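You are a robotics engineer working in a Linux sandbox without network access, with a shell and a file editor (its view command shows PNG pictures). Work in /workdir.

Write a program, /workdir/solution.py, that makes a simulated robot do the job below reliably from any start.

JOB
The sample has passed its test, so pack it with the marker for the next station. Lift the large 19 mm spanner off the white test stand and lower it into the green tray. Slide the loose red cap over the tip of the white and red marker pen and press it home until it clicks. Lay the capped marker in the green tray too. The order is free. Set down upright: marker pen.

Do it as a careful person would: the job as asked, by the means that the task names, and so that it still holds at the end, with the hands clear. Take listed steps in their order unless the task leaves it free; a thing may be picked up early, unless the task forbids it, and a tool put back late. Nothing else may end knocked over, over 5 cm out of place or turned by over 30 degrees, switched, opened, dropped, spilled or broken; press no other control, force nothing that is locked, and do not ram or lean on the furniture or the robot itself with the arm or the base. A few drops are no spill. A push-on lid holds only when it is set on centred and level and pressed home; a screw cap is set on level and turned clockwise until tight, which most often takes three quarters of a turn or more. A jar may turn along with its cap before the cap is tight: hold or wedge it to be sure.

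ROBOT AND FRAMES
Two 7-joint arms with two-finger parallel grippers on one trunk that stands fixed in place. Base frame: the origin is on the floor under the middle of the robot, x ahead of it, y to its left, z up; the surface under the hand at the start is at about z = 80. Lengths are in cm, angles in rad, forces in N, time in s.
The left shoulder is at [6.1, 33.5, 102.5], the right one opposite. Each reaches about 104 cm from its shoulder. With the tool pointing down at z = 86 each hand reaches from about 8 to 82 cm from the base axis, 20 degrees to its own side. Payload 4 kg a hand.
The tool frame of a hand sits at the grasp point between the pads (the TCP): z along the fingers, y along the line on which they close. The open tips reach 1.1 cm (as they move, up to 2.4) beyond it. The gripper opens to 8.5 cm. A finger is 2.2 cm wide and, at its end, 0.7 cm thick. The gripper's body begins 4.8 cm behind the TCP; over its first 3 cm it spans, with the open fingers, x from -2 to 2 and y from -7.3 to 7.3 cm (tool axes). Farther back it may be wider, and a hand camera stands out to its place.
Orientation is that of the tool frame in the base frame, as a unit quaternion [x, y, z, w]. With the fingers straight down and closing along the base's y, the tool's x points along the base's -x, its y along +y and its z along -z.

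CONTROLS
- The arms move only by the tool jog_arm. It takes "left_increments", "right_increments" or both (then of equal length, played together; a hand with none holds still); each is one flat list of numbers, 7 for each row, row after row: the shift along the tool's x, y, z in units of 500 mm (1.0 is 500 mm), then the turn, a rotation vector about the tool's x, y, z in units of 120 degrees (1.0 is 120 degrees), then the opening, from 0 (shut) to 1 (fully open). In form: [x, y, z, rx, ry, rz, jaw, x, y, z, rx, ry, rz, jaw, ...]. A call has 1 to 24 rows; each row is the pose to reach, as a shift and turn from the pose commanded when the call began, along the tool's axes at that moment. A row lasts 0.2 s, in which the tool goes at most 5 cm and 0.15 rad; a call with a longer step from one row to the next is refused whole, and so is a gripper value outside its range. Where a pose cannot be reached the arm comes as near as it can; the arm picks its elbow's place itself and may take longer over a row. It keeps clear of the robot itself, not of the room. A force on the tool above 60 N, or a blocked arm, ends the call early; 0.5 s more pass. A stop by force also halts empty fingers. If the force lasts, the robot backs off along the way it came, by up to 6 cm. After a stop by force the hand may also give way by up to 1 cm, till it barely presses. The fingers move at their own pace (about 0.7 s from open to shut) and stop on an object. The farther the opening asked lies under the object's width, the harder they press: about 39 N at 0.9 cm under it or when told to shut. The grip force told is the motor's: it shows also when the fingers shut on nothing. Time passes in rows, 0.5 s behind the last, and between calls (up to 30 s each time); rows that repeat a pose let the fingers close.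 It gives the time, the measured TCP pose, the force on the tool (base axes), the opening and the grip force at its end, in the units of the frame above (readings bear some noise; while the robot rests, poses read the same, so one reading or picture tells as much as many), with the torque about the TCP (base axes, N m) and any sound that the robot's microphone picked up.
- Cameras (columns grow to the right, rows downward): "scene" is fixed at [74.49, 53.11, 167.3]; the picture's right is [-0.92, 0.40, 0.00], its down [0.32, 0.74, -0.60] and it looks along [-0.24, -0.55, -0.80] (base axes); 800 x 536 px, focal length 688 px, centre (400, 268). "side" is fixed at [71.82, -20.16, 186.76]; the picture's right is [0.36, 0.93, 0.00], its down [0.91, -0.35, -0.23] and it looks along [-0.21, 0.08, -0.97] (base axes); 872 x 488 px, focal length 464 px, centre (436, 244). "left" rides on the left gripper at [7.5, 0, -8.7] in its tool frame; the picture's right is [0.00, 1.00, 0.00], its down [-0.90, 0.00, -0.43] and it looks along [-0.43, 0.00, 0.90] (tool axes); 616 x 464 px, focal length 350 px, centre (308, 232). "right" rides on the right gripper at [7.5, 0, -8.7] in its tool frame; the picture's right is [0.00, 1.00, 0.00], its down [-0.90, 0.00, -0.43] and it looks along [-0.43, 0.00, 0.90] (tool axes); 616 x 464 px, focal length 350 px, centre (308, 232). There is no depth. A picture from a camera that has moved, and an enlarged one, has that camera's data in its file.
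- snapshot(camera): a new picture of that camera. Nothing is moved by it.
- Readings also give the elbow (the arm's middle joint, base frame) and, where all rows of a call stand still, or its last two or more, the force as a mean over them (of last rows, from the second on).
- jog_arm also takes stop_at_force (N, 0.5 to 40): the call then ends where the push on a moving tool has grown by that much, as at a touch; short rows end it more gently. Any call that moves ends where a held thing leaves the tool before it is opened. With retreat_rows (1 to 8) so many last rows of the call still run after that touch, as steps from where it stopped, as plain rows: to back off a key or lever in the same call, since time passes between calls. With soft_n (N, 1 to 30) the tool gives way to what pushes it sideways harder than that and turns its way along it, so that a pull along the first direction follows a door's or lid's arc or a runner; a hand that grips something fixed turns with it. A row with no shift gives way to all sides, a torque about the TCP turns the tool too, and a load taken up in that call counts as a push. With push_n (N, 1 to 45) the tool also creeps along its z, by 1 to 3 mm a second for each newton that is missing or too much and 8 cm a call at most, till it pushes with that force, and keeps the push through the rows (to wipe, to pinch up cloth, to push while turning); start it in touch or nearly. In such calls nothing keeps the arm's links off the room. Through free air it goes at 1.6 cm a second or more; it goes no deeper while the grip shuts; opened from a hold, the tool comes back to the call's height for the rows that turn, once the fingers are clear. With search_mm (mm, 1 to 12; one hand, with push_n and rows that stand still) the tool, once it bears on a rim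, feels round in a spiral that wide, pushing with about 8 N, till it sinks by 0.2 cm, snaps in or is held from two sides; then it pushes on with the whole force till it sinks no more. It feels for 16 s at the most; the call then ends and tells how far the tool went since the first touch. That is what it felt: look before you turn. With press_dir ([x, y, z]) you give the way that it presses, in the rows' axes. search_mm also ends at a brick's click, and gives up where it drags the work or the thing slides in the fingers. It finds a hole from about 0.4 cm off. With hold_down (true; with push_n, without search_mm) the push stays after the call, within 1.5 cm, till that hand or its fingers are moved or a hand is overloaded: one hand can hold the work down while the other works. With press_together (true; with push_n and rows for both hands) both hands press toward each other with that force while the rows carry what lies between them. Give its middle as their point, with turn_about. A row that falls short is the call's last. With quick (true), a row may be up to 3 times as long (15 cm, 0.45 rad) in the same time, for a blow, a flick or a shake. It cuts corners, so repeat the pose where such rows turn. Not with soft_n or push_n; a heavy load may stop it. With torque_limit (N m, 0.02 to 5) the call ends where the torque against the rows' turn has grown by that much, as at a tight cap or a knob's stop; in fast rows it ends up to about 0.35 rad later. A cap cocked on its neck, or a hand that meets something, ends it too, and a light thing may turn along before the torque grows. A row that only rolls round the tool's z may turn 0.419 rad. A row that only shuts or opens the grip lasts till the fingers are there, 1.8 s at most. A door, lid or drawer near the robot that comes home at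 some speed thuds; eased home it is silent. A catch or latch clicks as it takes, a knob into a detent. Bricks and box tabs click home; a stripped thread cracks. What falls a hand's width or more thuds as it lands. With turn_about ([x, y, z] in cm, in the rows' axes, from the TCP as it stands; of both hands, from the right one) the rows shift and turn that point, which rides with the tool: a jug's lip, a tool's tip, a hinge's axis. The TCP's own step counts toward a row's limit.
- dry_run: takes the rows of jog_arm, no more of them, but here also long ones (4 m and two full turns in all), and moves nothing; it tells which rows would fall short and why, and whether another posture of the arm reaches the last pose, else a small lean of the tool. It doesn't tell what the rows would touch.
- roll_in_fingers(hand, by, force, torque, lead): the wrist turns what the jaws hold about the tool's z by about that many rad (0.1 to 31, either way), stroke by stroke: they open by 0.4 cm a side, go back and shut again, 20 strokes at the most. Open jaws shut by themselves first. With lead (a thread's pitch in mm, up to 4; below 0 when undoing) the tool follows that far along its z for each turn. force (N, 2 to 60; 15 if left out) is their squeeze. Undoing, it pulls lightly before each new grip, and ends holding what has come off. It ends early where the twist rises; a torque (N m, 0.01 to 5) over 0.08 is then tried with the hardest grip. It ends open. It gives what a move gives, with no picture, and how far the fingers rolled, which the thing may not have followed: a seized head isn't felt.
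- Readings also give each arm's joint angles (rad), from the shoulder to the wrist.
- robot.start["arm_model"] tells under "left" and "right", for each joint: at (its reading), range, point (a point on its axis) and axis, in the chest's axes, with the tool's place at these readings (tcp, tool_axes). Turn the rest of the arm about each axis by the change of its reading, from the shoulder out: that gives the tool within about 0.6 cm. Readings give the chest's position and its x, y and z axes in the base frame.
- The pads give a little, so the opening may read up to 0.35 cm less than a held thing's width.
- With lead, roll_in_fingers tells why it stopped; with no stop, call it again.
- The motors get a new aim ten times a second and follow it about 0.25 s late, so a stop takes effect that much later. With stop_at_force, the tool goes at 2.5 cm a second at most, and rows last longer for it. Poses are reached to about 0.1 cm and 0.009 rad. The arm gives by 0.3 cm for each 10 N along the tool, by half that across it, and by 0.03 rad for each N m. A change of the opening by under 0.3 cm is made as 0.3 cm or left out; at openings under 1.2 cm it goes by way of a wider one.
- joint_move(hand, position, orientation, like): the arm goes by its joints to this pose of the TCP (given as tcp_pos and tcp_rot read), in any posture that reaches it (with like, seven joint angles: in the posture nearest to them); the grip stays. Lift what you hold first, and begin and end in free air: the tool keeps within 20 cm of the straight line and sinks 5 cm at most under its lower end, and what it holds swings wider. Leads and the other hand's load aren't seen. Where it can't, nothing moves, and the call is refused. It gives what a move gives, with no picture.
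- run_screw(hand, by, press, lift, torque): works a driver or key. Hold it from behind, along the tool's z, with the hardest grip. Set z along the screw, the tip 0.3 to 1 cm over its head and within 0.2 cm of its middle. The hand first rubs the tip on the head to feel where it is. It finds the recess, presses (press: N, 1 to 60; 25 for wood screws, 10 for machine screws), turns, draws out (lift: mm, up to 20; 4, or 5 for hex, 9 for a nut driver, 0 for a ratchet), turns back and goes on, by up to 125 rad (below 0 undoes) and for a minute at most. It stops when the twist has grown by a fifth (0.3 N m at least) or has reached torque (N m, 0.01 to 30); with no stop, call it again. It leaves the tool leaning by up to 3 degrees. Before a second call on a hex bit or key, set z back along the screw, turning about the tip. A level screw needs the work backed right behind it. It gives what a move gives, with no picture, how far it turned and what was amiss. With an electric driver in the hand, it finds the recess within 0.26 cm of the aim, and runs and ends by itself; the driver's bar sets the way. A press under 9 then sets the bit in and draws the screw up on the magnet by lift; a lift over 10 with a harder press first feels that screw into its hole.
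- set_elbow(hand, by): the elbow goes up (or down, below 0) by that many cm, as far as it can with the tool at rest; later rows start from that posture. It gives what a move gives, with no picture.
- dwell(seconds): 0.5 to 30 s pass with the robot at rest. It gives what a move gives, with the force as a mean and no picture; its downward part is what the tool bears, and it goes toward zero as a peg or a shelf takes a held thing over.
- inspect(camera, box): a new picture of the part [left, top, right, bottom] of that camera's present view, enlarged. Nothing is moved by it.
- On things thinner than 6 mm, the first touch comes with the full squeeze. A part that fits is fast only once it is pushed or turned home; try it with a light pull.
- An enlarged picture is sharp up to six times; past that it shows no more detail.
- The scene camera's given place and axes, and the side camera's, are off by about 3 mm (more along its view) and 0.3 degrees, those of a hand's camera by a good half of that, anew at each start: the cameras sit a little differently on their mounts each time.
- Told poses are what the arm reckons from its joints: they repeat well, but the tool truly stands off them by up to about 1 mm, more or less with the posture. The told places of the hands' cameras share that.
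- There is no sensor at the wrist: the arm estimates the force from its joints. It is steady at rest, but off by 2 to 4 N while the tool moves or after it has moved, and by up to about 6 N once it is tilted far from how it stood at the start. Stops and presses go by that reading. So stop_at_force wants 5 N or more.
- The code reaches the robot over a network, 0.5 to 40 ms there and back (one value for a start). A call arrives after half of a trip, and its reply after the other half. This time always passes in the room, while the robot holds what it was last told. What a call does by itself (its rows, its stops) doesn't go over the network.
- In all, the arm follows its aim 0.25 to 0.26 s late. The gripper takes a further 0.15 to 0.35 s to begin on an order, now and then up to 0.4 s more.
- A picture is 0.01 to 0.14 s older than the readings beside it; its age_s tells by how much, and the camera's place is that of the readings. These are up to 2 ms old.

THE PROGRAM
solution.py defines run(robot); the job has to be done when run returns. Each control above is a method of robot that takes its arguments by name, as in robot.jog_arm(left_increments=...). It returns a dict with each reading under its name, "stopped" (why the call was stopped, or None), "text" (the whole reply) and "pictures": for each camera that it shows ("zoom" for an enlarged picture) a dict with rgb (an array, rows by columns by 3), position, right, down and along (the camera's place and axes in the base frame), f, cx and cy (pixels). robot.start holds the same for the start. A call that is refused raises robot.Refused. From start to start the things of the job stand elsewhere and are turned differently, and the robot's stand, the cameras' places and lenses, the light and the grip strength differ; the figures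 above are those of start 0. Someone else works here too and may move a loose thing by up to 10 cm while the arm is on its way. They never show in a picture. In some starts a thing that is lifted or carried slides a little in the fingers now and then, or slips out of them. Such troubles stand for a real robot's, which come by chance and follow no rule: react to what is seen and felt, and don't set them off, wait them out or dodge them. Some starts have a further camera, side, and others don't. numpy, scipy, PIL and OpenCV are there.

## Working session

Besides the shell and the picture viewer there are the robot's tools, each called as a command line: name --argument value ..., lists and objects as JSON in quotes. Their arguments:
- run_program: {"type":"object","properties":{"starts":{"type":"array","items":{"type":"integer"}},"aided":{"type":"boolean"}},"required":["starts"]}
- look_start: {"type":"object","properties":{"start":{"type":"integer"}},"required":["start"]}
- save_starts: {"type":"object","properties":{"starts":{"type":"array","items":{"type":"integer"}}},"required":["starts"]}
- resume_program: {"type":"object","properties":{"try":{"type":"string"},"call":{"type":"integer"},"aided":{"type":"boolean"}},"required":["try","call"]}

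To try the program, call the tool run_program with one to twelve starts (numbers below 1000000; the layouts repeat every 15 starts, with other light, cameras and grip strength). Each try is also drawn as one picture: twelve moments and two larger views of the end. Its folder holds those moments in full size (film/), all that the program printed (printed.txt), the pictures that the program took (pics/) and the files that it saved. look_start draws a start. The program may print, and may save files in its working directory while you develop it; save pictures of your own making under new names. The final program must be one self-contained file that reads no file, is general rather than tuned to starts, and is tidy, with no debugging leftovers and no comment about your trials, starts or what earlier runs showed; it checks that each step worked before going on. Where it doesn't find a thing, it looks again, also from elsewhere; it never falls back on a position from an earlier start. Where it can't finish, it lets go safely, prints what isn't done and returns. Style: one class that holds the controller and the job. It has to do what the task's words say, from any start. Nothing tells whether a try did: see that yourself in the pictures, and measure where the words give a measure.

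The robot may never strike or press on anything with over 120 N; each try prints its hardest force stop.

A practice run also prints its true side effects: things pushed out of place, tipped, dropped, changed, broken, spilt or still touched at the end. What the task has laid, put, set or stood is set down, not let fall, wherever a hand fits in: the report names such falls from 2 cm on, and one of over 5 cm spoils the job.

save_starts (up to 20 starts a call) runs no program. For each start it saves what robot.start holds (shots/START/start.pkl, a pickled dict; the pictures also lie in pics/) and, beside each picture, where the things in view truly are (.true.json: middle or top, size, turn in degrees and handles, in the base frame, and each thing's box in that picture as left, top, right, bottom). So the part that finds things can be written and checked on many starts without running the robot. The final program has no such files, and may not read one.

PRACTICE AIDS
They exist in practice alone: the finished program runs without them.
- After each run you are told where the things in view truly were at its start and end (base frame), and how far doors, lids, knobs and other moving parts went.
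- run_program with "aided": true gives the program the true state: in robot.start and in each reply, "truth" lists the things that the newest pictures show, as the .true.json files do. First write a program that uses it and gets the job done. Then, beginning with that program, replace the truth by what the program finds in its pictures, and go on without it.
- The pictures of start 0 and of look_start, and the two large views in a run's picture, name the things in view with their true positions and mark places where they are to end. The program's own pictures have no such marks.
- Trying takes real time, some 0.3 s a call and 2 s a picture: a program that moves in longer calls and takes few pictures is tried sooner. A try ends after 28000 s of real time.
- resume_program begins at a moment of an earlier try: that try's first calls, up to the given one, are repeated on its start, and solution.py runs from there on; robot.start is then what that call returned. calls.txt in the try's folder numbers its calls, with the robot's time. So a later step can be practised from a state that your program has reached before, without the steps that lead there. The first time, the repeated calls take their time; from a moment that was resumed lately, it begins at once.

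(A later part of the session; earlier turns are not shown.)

View /workdir/dev/m_scene0.png

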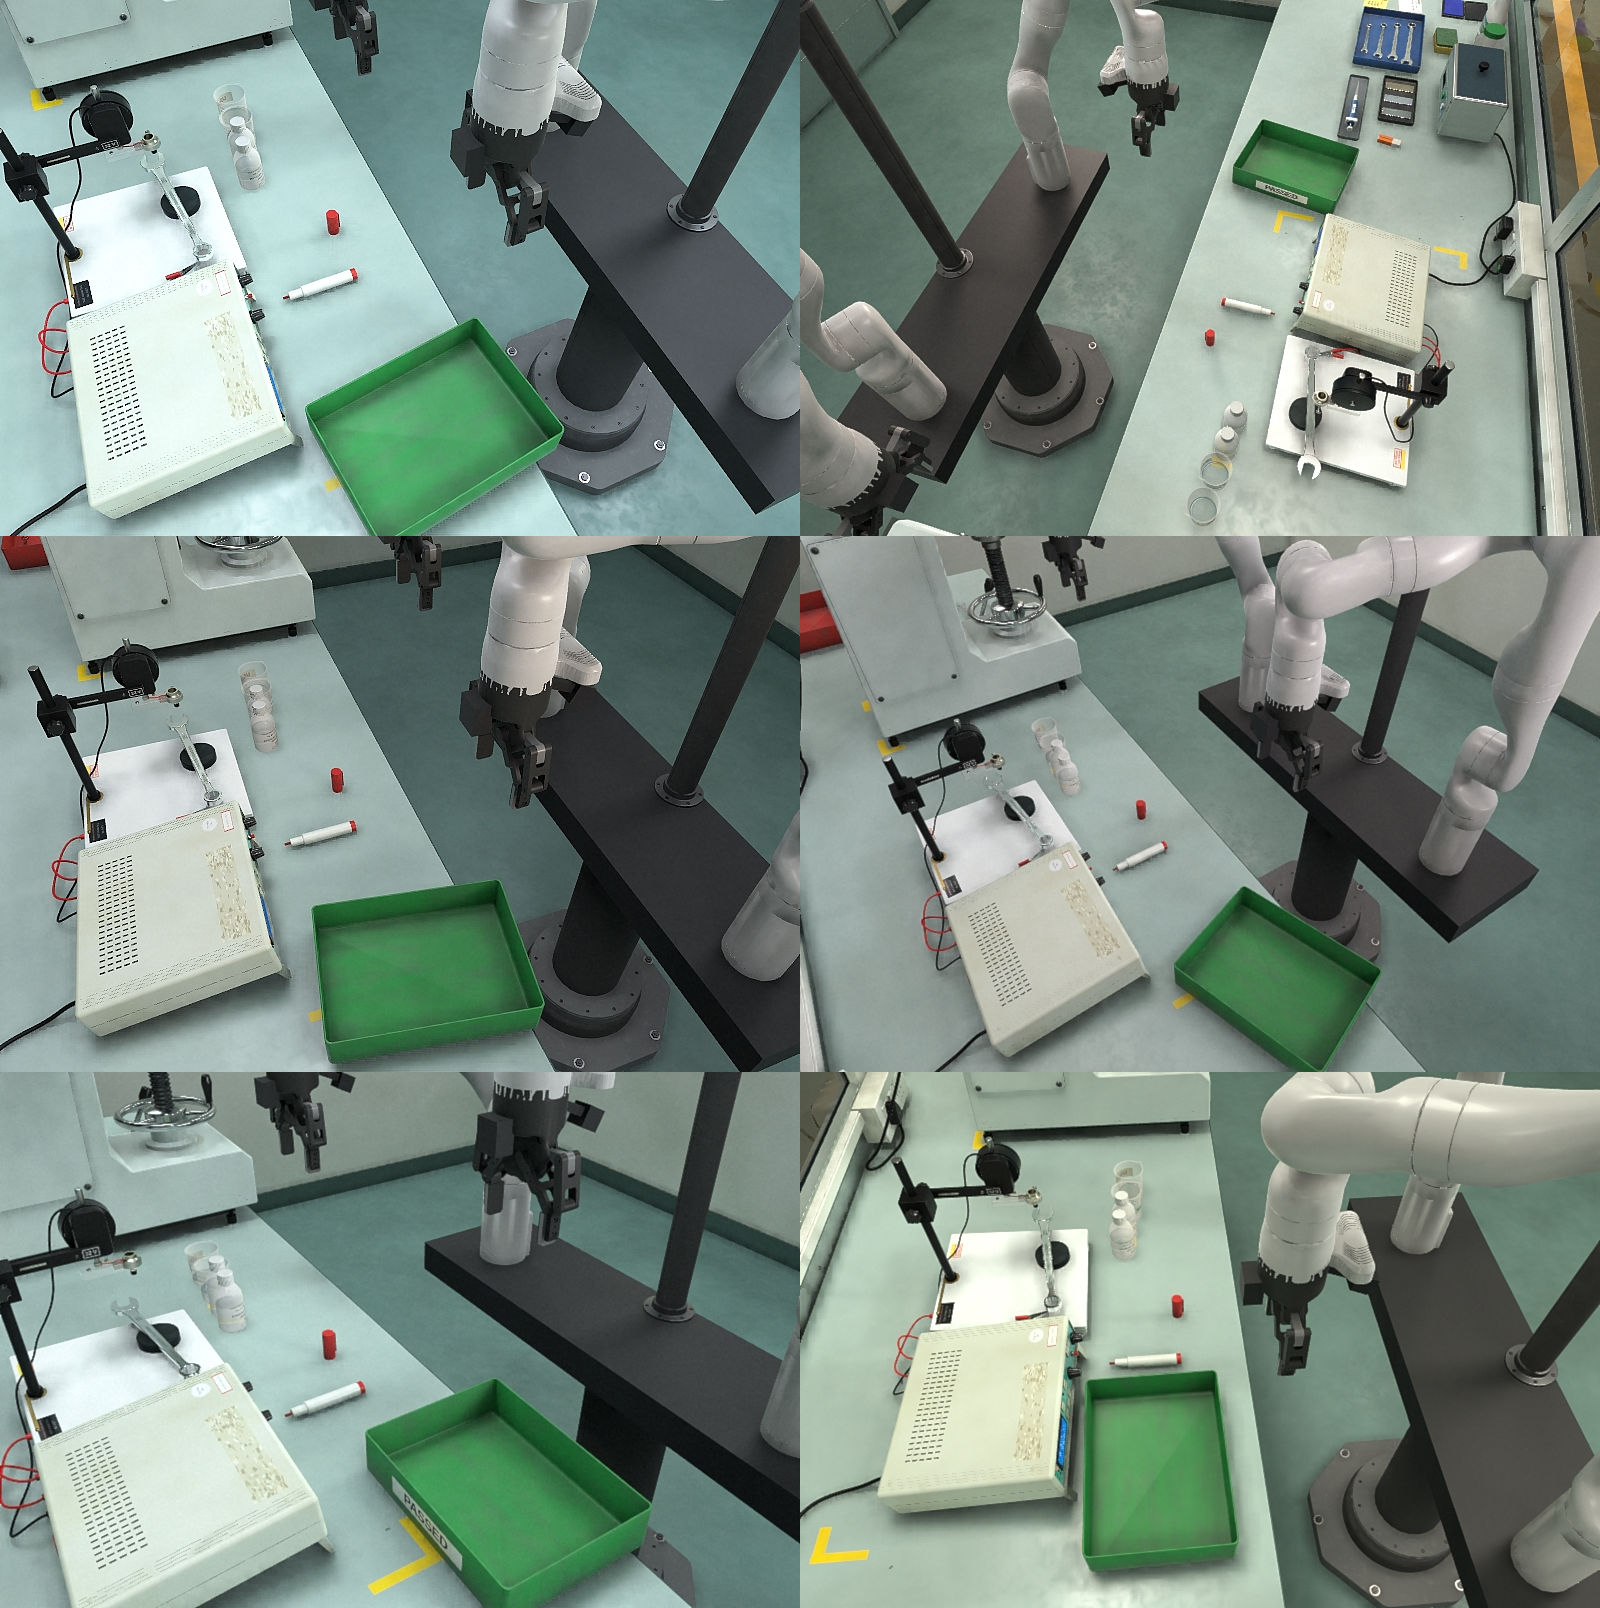

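View /workdir/dev/m_scene1.png

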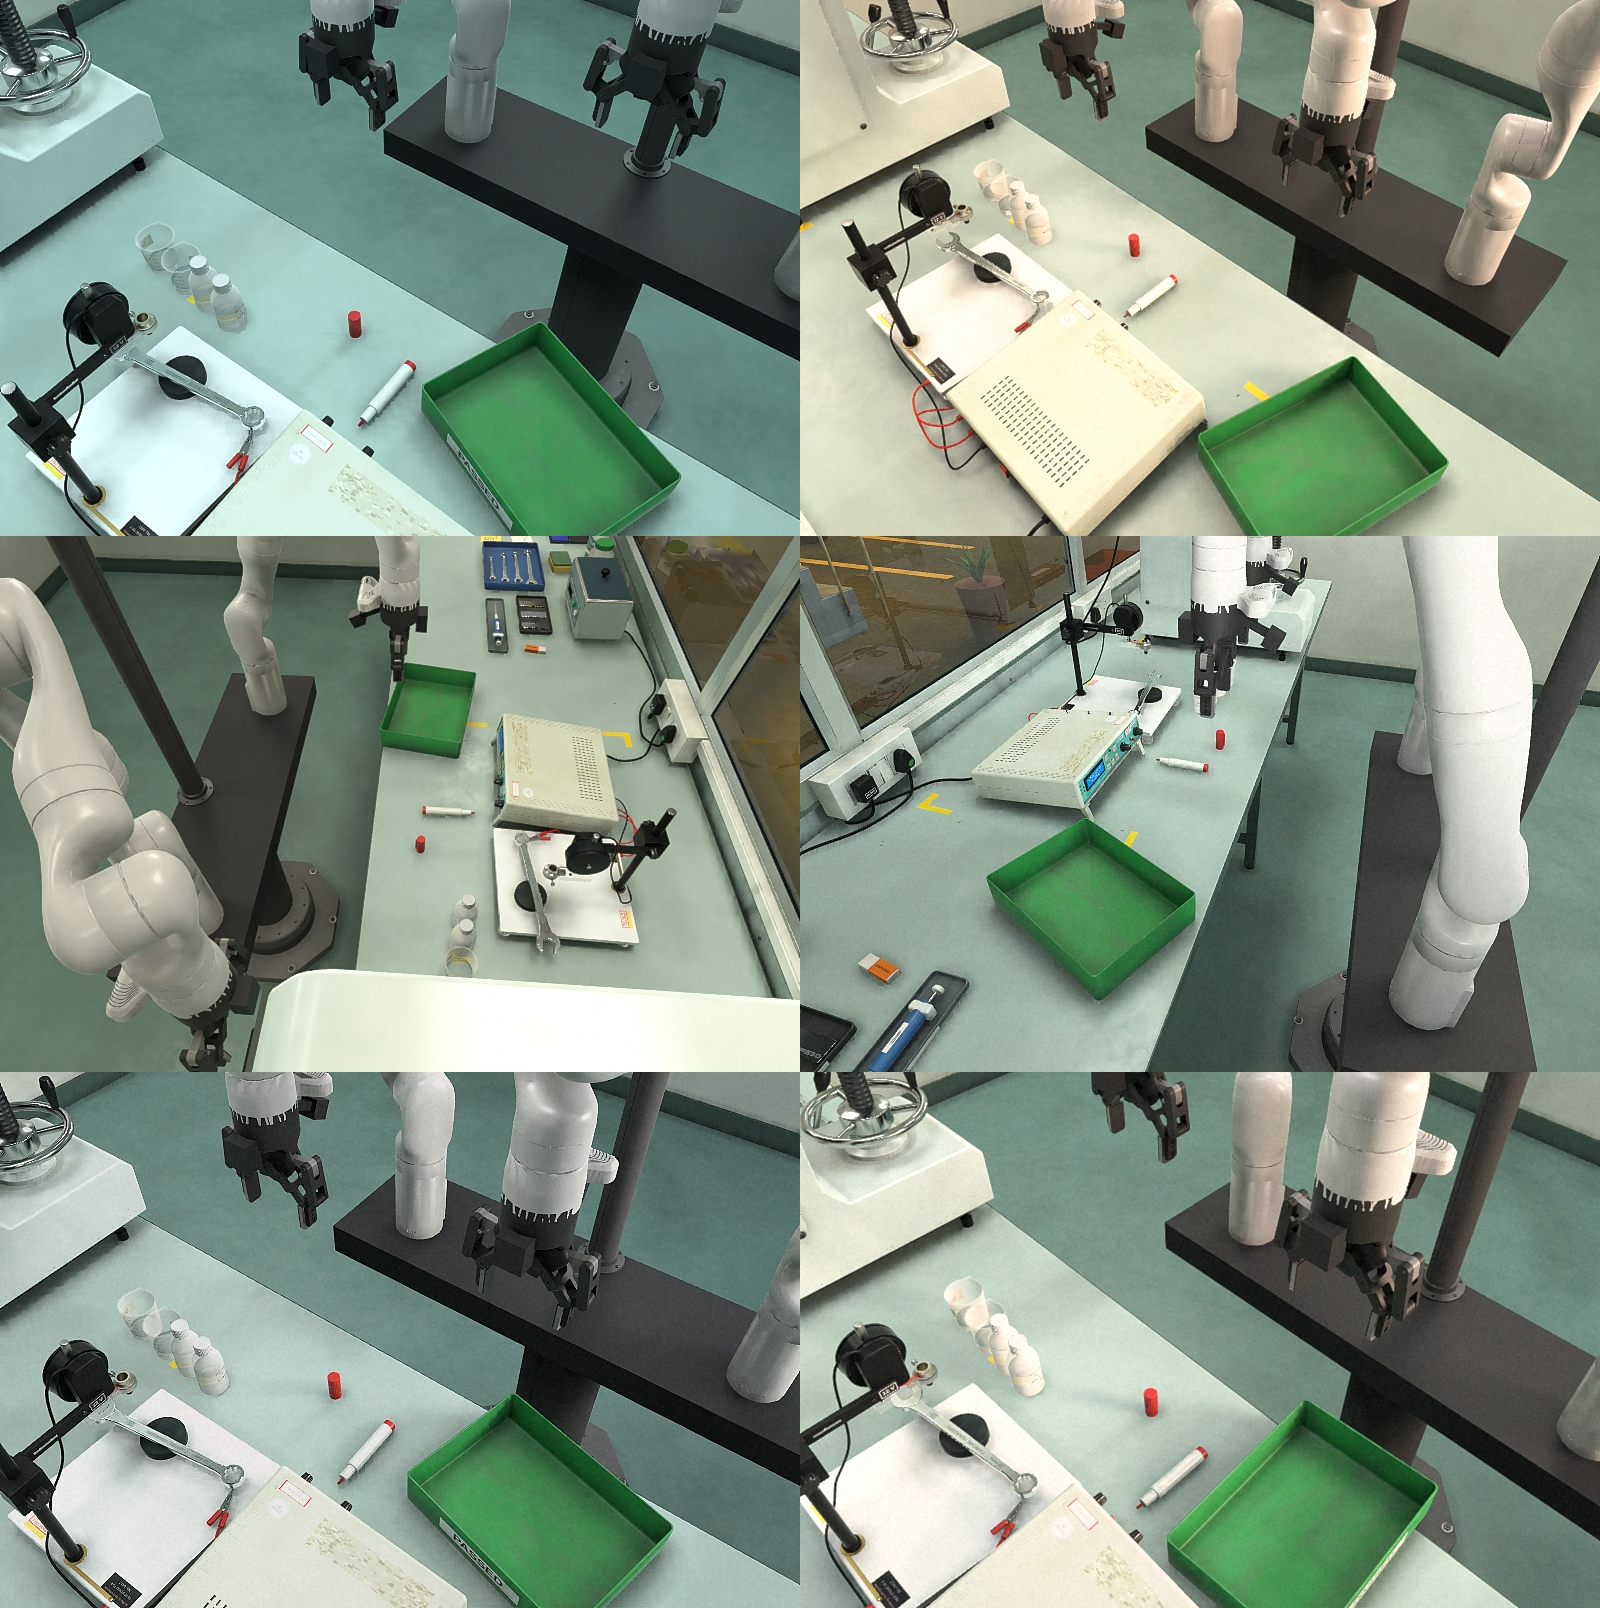

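View /workdir/dev/m_scene2.png

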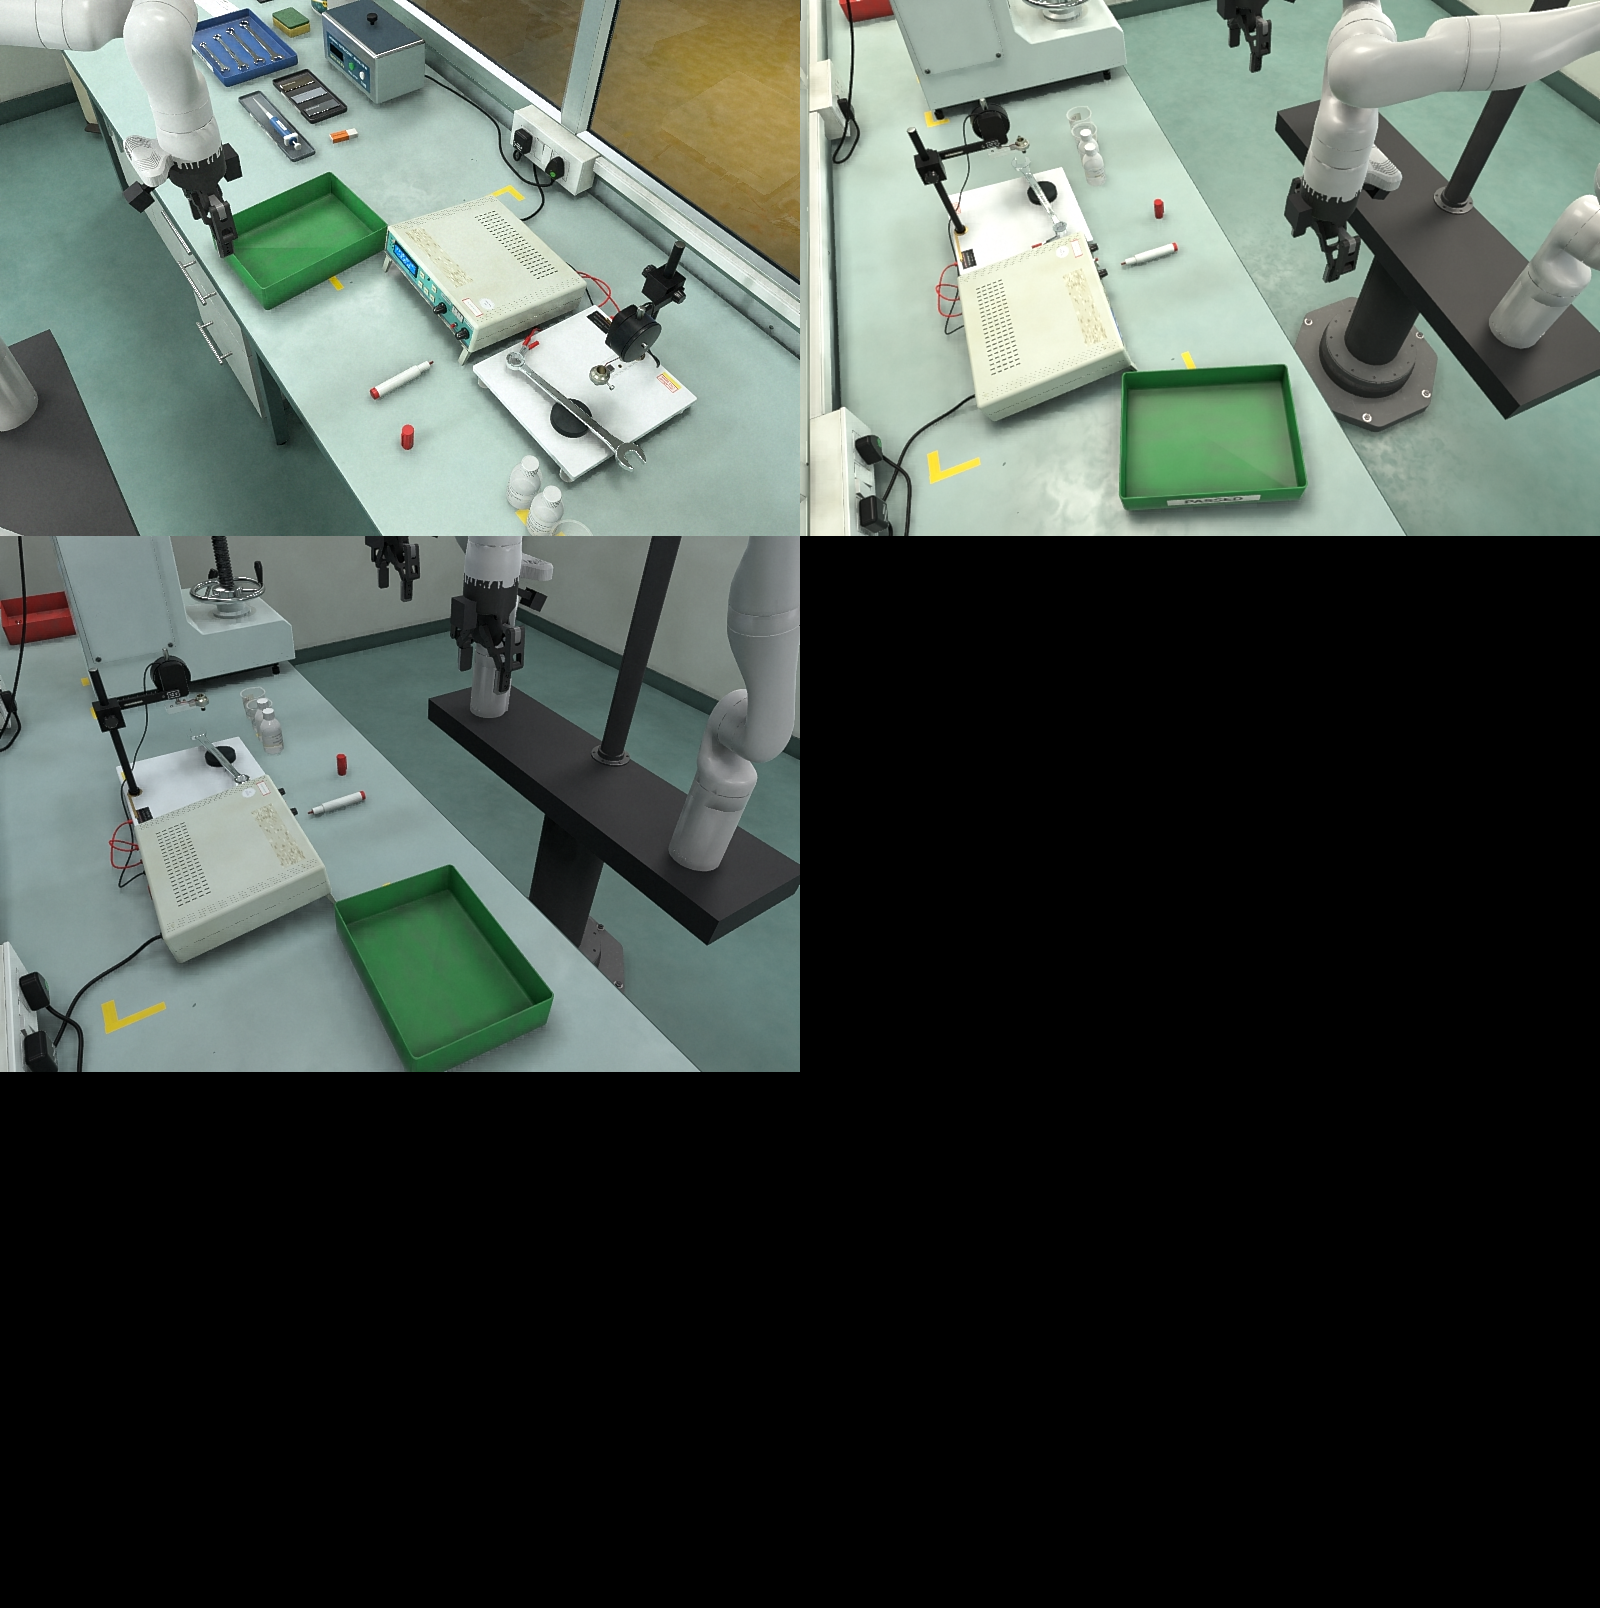

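```bash
cd /workdir; cat > dev/base.py <<'E'
import numpy as np, cv2, pickle
from scipy.spatial.transform import Rotation as Rot
def unit(v):
    v=np.asarray(v,float); return v/np.linalg.norm(v)
def frame(z,y):
    z=unit(z); y=np.asarray(y,float); y=unit(y-z*(y@z)); return np.column_stack([np.cross(y,z),y,z])
class B:
    def __init__(s,robot):
        s.r=robot; s.last=robot.start; s.jaw={'left':1.0,'right':1.0}
        for h in s.jaw: s.jaw[h]=min(1,robot.start[h+'_width']/8.5)
    def pose(s,h):
        return np.array(s.last[h+'_tcp_pos'],float), Rot.from_quat(s.last[h+'_tcp_rot']).as_matrix()
    def rows(s,h,p,R,step=4.0,turn=0.13,n=None):
        p0,R0=s.pose(h); d=R0.T@(np.asarray(p,float)-p0); w=Rot.from_matrix(R0.T@R).as_rotvec()
        n=n or max(1,int(np.ceil(max(np.linalg.norm(d)/step,np.linalg.norm(w)/turn))))
        return [[*(d*k/n/50),*(w*k/n/np.radians(120)),s.jaw[h]] for k in range(1,n+1)]
    def move(s,h,p,R=None,step=4.0,turn=0.13,jaw=None,**kw):
        if R is None: R=s.pose(h)[1]
        if jaw is not None: s.jaw[h]=jaw
        for _ in range(6):
            rows=s.rows(h,p,R,step,turn)
            s.last=s.r.jog_arm(**{h+'_increments':[float(x) for r in rows[:24] for x in r]},**kw)
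            if s.last['stopped'] or len(rows)<=24: break
        print('move',h,np.round(p,2),'->',s.last[h+'_tcp_pos'],'F',s.last[h+'_contact_force'],'w',s.last[h+'_width'],s.last['stopped'])
        return s.last
    def grip(s,h,j):
        s.jaw[h]=j
        s.last=s.r.jog_arm(**{h+'_increments':[0,0,0,0,0,0,j]})
        print('grip',h,j,s.last[h+'_width'],s.last[h+'_gripper_force'],s.last['stopped'])
    def zoom(s,cam,P,half):
        pic=s.last['pictures'].get(cam) or s.r.start['pictures'][cam]
        d=np.asarray(P)-pic['position']; u=pic['cx']+pic['f']*(d@pic['right'])/(d@pic['along']); v=pic['cy']+pic['f']*(d@pic['down'])/(d@pic['along'])
        H,W=pic['rgb'].shape[:2]
        box=[int(max(0,u-half)),int(max(0,v-half*.75)),int(min(W,u+half)),int(min(H,v+half*.75))]
        return s.r.inspect(camera=cam,box=box)
    def true(s,name):
        for t in s.r.start['truth']['things'] if isinstance(s.r.start['truth'],dict) else s.r.start['truth']:
            if t['name']==name and 'centre' in t: return t
E
cat dev/base.py > solution.py; cat >> solution.py <<'E'
def run(robot):
    b=B(robot)
    print([m for m in dir(robot) if not m.startswith('_')])
    print(type(robot.start['truth']))
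    r=b.zoom('scene',[78,-28,91],110); print(r['text']); print({k:(v if k!='rgb' else v.shape) for k,v in r['pictures']['zoom'].items()}, list(r))
    b.zoom('side',[78,-28,88],70)
    b.zoom('scene',[59,-11,81],70)
    r=b.move('right',[50,-17,93],frame([0,0,-1],[0,1,0])); print(r['text']); print(list(r), list(r['pictures']))
    r=robot.snapshot(camera='right'); print(r['text']); b.last=r
    b.zoom('right',[55.9,-17,83],60)
    b.move('right',[57,-7,91],frame([0,0,-1],[0,1,0]))
    b.last=robot.snapshot(camera='right')
    b.zoom('right',[62,-7,81],160)
    b.move('right',[55,-24,103],frame([0,0,-1],[0,1,0]))
    b.move('right',[62,-24,101],frame([.6,0,-.8],[0,1,0]))
    b.last=robot.snapshot(camera='right')
    b.zoom('right',[78,-26,90],170)
    print(robot.dry_run(right_increments=[0,0,.6,0,0,0,1])['text'])
    b.zoom('scene',[55,-24,110],130)
    b.zoom('scene',[44,10,118],130)
E
```

```text
(no output)
```

run_program --starts '[0]' --aided true

```text
start 0: the program crashed; ended at 2 s after 6 calls; force stops 0; side effects: none; picture: runs/002_start0/film.png
truly, at the start (base frame, cm): spanner middle [78.2, -27.9, 85.6], turned -82.0 degrees; pass tray top [56.3, 21.8, 80.4], turned 8.0 degrees; marker pen middle [61.9, -6.9, 80.9], turned -90.0 degrees; bottle cap middle [65.2, -33.0, 88.8], turned -123.0 degrees; bottle cap middle [64.7, -38.0, 88.8], turned -98.0 degrees; marker cap middle [55.9, -17.0, 82.2], turned -90.0 degrees; nickel electrolyte bottle middle [65.2, -33.0, 84.7], turned -123.0 degrees; chrome electrolyte bottle middle [64.7, -38.0, 84.7], turned -98.0 degrees; pass tray middle [56.3, 21.8, 83.0], turned 8.0 degrees; water beaker middle [64.0, -43.4, 83.1], turned -138.0 degrees; test cell middle [81.3, -30.4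, 97.1], slid to -0.2 (shut -0.2, open 0.4); balance knob middle [72.4, -8.3, 86.5], turned to 0.0 degrees (shut -120.0, open 120.0); stop key middle [73.7, 5.0, 87.9], slid to -0.0 (shut 0.0, open 0.2); waste beaker middle [63.5, -49.6, 83.1], turned -140.0 degrees; rubber pad middle [77.5, -28.8, 84.5], turned -90.0 degrees; list key middle [73.5, 1.3, 87.9], slid to -0.0 (shut 0.0, open 0.2)
truly, at the end (base frame, cm): spanner middle [78.2, -27.9, 85.6], turned -82.0 degrees; pass tray top [56.3, 21.8, 80.4], turned 8.0 degrees; marker pen middle [61.9, -6.9, 80.9], turned -90.0 degrees; marker cap middle [55.9, -17.0, 82.2], turned -90.0 degrees; bottle cap middle [65.2, -33.0, 88.8], turned -123.0 degrees; nickel electrolyte bottle middle [65.2, -33.0, 84.7], turned -123.0 degrees; balance knob middle [72.4, -8.3, 86.5], turned to 0.0 degrees (shut -120.0, open 120.0); bottle cap middle [64.7, -38.0, 88.8], turned -98.0 degrees; reset button middle [72.4, -5.7, 86.0], slid to -0.0 (shut 0.0, open 0.2); right tilt foot middle [72.7, -9.3, 81.9], turned to -0.0 degrees (shut 0.0, open 95.0); chrome electrolyte bottle middle [64.7, -38.0, 84.7], turned -98.0 degrees; end point knob middle [72.5, -1.9, 86.3], turned to 0.0 degrees (shut -60.0, open 60.0); list key middle [73.5, 1.3, 87.9], slid to -0.0 (shut 0.0, open 0.2); mode key middle [73.3, 1.3, 85.7], slid to -0.0 (shut 0.0, open 0.2); rubber pad middle [77.5, -28.8, 84.5], turned -90.0 degrees; water beaker middle [64.0, -43.4, 83.1], turned -138.0 degrees
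truly, parts that move: test cell slides from -2 (shut) to 4 (open) mm: -2 at the start, -2 to -2 on the way, -2 at the end; balance knob turns from -120 (shut) to 120 (open) degrees: 0 at the start, 0 to 0 on the way, 0 at the end; stop key slides from 0 (shut) to 2 (open) mm: -0 at the start, -0 to -0 on the way, -0 at the end; list key slides from 0 (shut) to 2 (open) mm: -0 at the start, -0 to -0 on the way, -0 at the end; reset button slides from 0 (shut) to 2 (open) mm: -0 at the start, -0 to -0 on the way, -0 at the end; right tilt foot turns from 0 (shut) to 95 (open) degrees: -0 at the start, -0 to -0 on the way, -0 at the end; end point knob turns from -60 (shut) to 60 (open) degrees: 0 at the start, 0 to 0 on the way, 0 at the end; mode key slides from 0 (shut) to 2 (open) mm: -0 at the start, -0 to -0 on the way, -0 at the end
 and cy of its own
{'position': array([ 74.49,  53.11, 167.3 ]), 'right': array([-0.9178,  0.3971,  0.    ]), 'down': array([ 0.3181,  0.7351, -0.5987]), 'along': array([-0.2377, -0.5494, -0.801 ]), 'f': 2234.3, 'cx': 1156.9, 'cy': 542.5, 'age_s': 0.098, 'rgb': (536, 800, 3)} ['stopped', 'text', '3.25 times; it has an f, cx and cy of its own', 'truth', 'pictures']
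move right [ 50 -17  93] -> [50.11, -17.04, 92.99] F [-0.4, -0.4, -0.3] w 8.53 None
time_s: 2.4
left_tcp_pos: [44.63, 10.8, 109.88]
left_tcp_rot: [0.001, 1.0, 0.0, 0.0]
left_contact_force: [-0.3, 0.1, 0.1]
left_wrist_torque: [-0.03, -0.09, 0.05]
left_width: 8.53
left_gripper_force: 0.1
left_joint angles: [0.223, 0.354, -0.447, 1.292, 0.15, 1.529, 2.491]
left_elbow: [20.1, 30.39, 141.99]
right_tcp_pos: [50.11, -17.04, 92.99]
right_tcp_rot: [0.001, 1.0, 0.0, 0.001]
right_contact_force: [-0.4, -0.4, -0.3]
right_wrist_torque: [0.06, -0.1, 0.16]
right_width: 8.53
right_gripper_force: 0.1
right_joint angles: [-0.243, 0.705, -1.007, 1.588, 0.628, 1.201, 2.251]
right_elbow: [31.9, -40.28, 134.92]
right joints allow a turn about the tool's z of: [6.283, -1.222]
chest position: [-0.0, -0.0, 102.47]
chest axes: [[1.0, 0.0, 0.0], [0.0, 1.0, 0.0], [0.0, 0.0, 1.0]]
['stopped', 'text', 'time_s', 'left_tcp_pos', 'left_tcp_rot', 'left_contact_force', 'left_wrist_torque', 'left_width', 'left_gripper_force', 'left_joint angles', 'left_elbow', 'right_tcp_pos', 'right_tcp_rot', 'right_contact_force', 'right_wrist_torque', 'right_width', 'right_gripper_force', 'right_joint angles', 'right_elbow', "right joints allow a turn about the tool's z of", 'chest position', 'chest axes', 'truth', 'pictures'] []
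taken
Traceback (most recent call last):
  File "solution.py", line 49, in run
    b.move('right',[57,-7,91],frame([0,0,-1],[0,1,0]))
    ~~~~~~^^^^^^^^^^^^^^^^^^^^^^^^^^^^^^^^^^^^^^^^^^^^
  File "solution.py", line 21, in move
    rows=s.rows(h,p,R,step,turn)
  File "solution.py", line 14, in rows
    p0,R0=s.pose(h); d=R0.T@(np.asarray(p,float)-p0); w=Rot.from_matrix(R0.T@R).as_rotvec()
          ~~~~~~^^^
  File "solution.py", line 12, in pose
    return np.array(s.last[h+'_tcp_pos'],float), Rot.from_quat(s.last[h+'_tcp_rot']).as_matrix()
                    ~~~~~~^^^^^^^^^^^^^^
KeyError: 'right_tcp_pos'
```

```bash
cd /workdir; python3 - <<'E'
s=open('dev/base.py').read()
s=s.replace("s.r=robot; s.last=robot.start;","s.r=robot; s.last=robot.start; s.pics=dict(robot.start['pictures']);")
s=s.replace("pic=s.last['pictures'].get(cam) or s.r.start['pictures'][cam]","pic=s.pics[cam]")
s=s.replace("    def true(","    def snap(s,cam):\n        s.pics[cam]=s.r.snapshot(camera=cam)['pictures'][cam]; return s.pics[cam]\n    def true(")
open('dev/base.py','w').write(s)
E
cat dev/base.py > solution.py; cat >> solution.py <<'E'
def run(robot):
    b=B(robot)
    b.zoom('scene',[78,-28,91],110)
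    b.zoom('side',[78,-28,88],70)
    b.move('right',[50,-17,93],frame([0,0,-1],[0,1,0]))
    b.snap('right')
    b.zoom('right',[55.9,-17,83],60)
    b.move('right',[57,-7,91],frame([0,0,-1],[0,1,0]))
    b.snap('right')
    b.zoom('right',[62,-7,81],160)
    b.move('right',[55,-24,103],frame([0,0,-1],[0,1,0]))
    b.move('right',[62,-24,101],frame([.45,0,-.9],[0,1,0]))
    b.snap('right')
    b.zoom('right',[78,-26,90],200)
    print(robot.dry_run(right_increments=[0,0,.9,0,0,0,1])['text'])
    b.zoom('scene',[55,-24,110],130)
    b.zoom('scene',[44,10,118],130)
E
ls runs/002_start0 runs/002_start0/pics; cat runs/002_start0/calls.txt
```

```text
runs/002_start0:
calls.txt
film
film.png
pics
printed.txt
solution.py

runs/002_start0/pics:
000_left.json
000_left.png
000_right.json
000_right.png
000_scene.json
000_scene.png
000_side.json
000_side.png
001_zoom.json
001_zoom.png
002_zoom.json
002_zoom.png
003_zoom.json
003_zoom.png
005_right.json
005_right.png
006_zoom.json
006_zoom.png
1 0.1 s inspect
2 0.1 s inspect
3 0.1 s inspect
4 2.4 s jog_arm
5 2.4 s snapshot
6 2.4 s inspect
```

run_program --starts '[0]'

```text
start 0: the program ran to its end; ended at 8 s after 15 calls; force stops 0; side effects: none; picture: runs/003_start0/film.png
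truly, at the start (base frame, cm): spanner middle [78.2, -27.9, 85.6], turned -82.0 degrees; pass tray top [56.3, 21.8, 80.4], turned 8.0 degrees; marker pen middle [61.9, -6.9, 80.9], turned -90.0 degrees; bottle cap middle [65.2, -33.0, 88.8], turned -123.0 degrees; bottle cap middle [64.7, -38.0, 88.8], turned -98.0 degrees; marker cap middle [55.9, -17.0, 82.2], turned -90.0 degrees; nickel electrolyte bottle middle [65.2, -33.0, 84.7], turned -123.0 degrees; chrome electrolyte bottle middle [64.7, -38.0, 84.7], turned -98.0 degrees; pass tray middle [56.3, 21.8, 83.0], turned 8.0 degrees; water beaker middle [64.0, -43.4, 83.1], turned -138.0 degrees; test cell middle [81.3, -30.4, 97.1], slid to -0.2 (shut -0.2, open 0.4); balance knob middle [72.4, -8.3, 86.5], turned to 0.0 degrees (shut -120.0, open 120.0); stop key middle [73.7, 5.0, 87.9], slid to -0.0 (shut 0.0, open 0.2); waste beaker middle [63.5, -49.6, 83.1], turned -140.0 degrees; rubber pad middle [77.5, -28.8, 84.5], turned -90.0 degrees; list key middle [73.5, 1.3, 87.9], slid to -0.0 (shut 0.0, open 0.2)
truly, at the end (base frame, cm): spanner middle [78.2, -27.9, 85.6], turned -82.0 degrees; pass tray top [56.3, 21.8, 80.4], turned 8.0 degrees; marker pen middle [61.9, -6.9, 80.9], turned -90.0 degrees; bottle cap middle [65.2, -33.0, 88.8], turned -123.0 degrees; bottle cap middle [64.7, -38.0, 88.8], turned -98.0 degrees; nickel electrolyte bottle middle [65.2, -33.0, 84.7], turned -123.0 degrees; marker cap middle [55.9, -17.0, 82.2], turned -90.0 degrees; test cell middle [81.3, -30.4, 97.1], slid to -0.2 (shut -0.2, open 0.4); chrome electrolyte bottle middle [64.7, -38.0, 84.7], turned -98.0 degrees; rubber pad middle [77.5, -28.8, 84.5], turned -90.0 degrees; balance knob middle [72.4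, -8.3, 86.5], turned to 0.0 degrees (shut -120.0, open 120.0); test head middle [87.0, -28.7, 101.9], slid to 9.0 (shut 0.0, open 10.0); reset button middle [72.4, -5.7, 86.0], slid to -0.0 (shut 0.0, open 0.2); right tilt foot middle [72.7, -9.3, 81.9], turned to -0.0 degrees (shut 0.0, open 95.0); water beaker middle [64.0, -43.4, 83.1], turned -138.0 degrees; clip lever middle [80.9, -15.3, 84.2], turned to -0.0 degrees (shut 0.0, open 26.0)
truly, parts that move: test cell slides from -2 (shut) to 4 (open) mm: -2 at the start, -2 to -2 on the way, -2 at the end; balance knob turns from -120 (shut) to 120 (open) degrees: 0 at the start, 0 to 0 on the way, 0 at the end; stop key slides from 0 (shut) to 2 (open) mm: -0 at the start, -0 to -0 on the way, -0 at the end; list key slides from 0 (shut) to 2 (open) mm: -0 at the start, -0 to -0 on the way, -0 at the end; reset button slides from 0 (shut) to 2 (open) mm: -0 at the start, -0 to -0 on the way, -0 at the end; right tilt foot turns from 0 (shut) to 95 (open) degrees: -0 at the start, -0 to -0 on the way, -0 at the end; end point knob turns from -60 (shut) to 60 (open) degrees: 0 at the start, 0 to 0 on the way, 0 at the end; mode key slides from 0 (shut) to 2 (open) mm: -0 at the start, -0 to -0 on the way, -0 at the end
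move right [ 50 -17  93] -> [50.01, -16.97, 92.97] F [-1.1, -0.7, -0.6] w 8.53 None
move right [57 -7 91] -> [56.99, -7.11, 91.12] F [0.1, 2.0, 0.4] w 8.53 None
move right [ 55 -24 103] -> [55.15, -23.9, 102.89] F [-1.0, -0.4, 0.1] w 8.53 None
move right [ 62 -24 101] -> [61.96, -23.92, 100.93] F [1.0, 0.5, 1.3] w 8.53 None
every row is in reach
```

```bash
cd /workdir; cat > dev/mont.py <<'E'
import sys
from PIL import Image, ImageDraw
# usage: mont.py out cols width files...
out,cols,w=sys.argv[1],int(sys.argv[2]),int(sys.argv[3]); fs=sys.argv[4:]
ims=[Image.open(f).convert('RGB') for f in fs]
ims=[i.resize((w,int(i.height*w/i.width)),Image.LANCZOS) for i in ims]
h=max(i.height for i in ims); rows=(len(ims)+cols-1)//cols
W=Image.new('RGB',(w*cols,h*rows))
for k,i in enumerate(ims):
    ImageDraw.Draw(i).text((3,3),'/'.join(fs[k].split('/')[-3:]),fill=(255,255,0))
    W.paste(i,((k%cols)*w,(k//cols)*h))
W.save(out)
E
ls runs/003_start0/pics/*.png; cd runs/003_start0/pics; python3 /workdir/dev/mont.py /workdir/dev/m.png 2 760 001_zoom.png 002_zoom.png 005_zoom.png 008_zoom.png 011_right.png 012_zoom.png
```

```text
runs/003_start0/pics/000_left.png
runs/003_start0/pics/000_right.png
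runs/003_start0/pics/000_scene.png
runs/003_start0/pics/000_side.png
runs/003_start0/pics/001_zoom.png
runs/003_start0/pics/002_zoom.png
runs/003_start0/pics/004_right.png
runs/003_start0/pics/005_zoom.png
runs/003_start0/pics/007_right.png
runs/003_start0/pics/008_zoom.png
runs/003_start0/pics/012_right.png
runs/003_start0/pics/013_zoom.png
runs/003_start0/pics/015_zoom.png
runs/003_start0/pics/016_zoom.pngTraceback (most recent call last):
  File "/workdir/dev/mont.py", line 5, in <module>
    ims=[Image.open(f).convert('RGB') for f in fs]
         ~~~~~~~~~~^^^
    fp = builtins.open(filename, "rb")
FileNotFoundError: [Errno 2] No such file or directory: '011_right.png'
```

View /workdir/dev/m.png

```text
The path /workdir/dev/m.png does not exist. Please provide a valid path.
```

```bash
cd /workdir/runs/003_start0/pics; python3 /workdir/dev/mont.py /workdir/dev/m.png 2 760 001_zoom.png 002_zoom.png 005_zoom.png 008_zoom.png 012_right.png 013_zoom.png
```

```text
(no output)
```

View /workdir/dev/m.png

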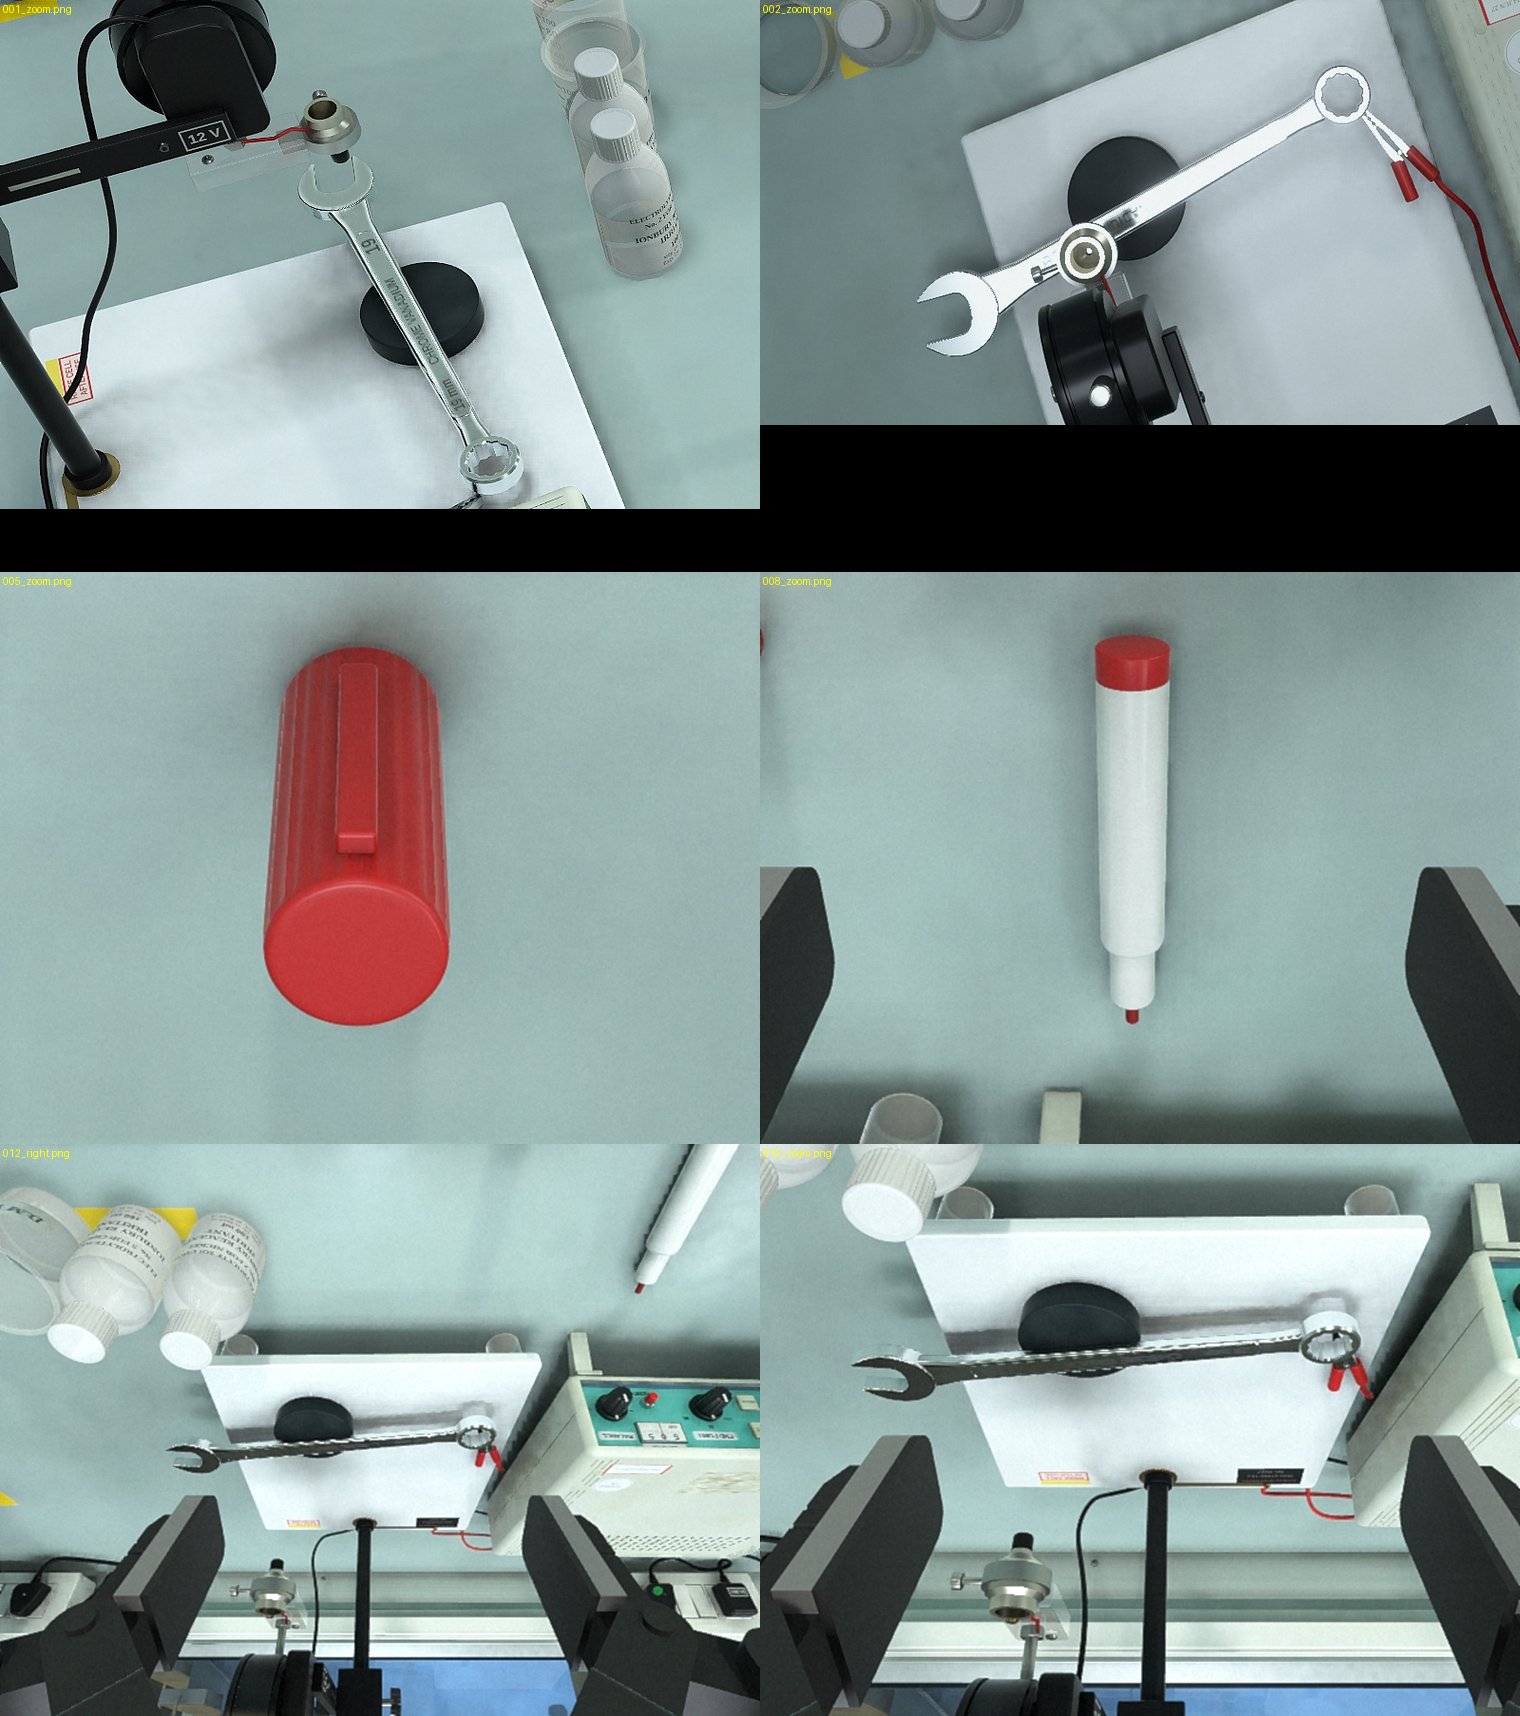

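```bash
cd /workdir/runs/003_start0/; python3 /workdir/dev/mont.py /workdir/dev/m.png 2 700 pics/015_zoom.png pics/016_zoom.png; ls film; python3 -c "
from PIL import Image; print(Image.open('film.png').size)"
```

```text
00_0s.png
01_0s.png
02_0s.png
03_6s.png
04_6s.png
05_6s.png
06_6s.png
07_6s.png
08_6s.png
09_8s.png
10_8s.png
11_8s.png
(1280, 1000)
```

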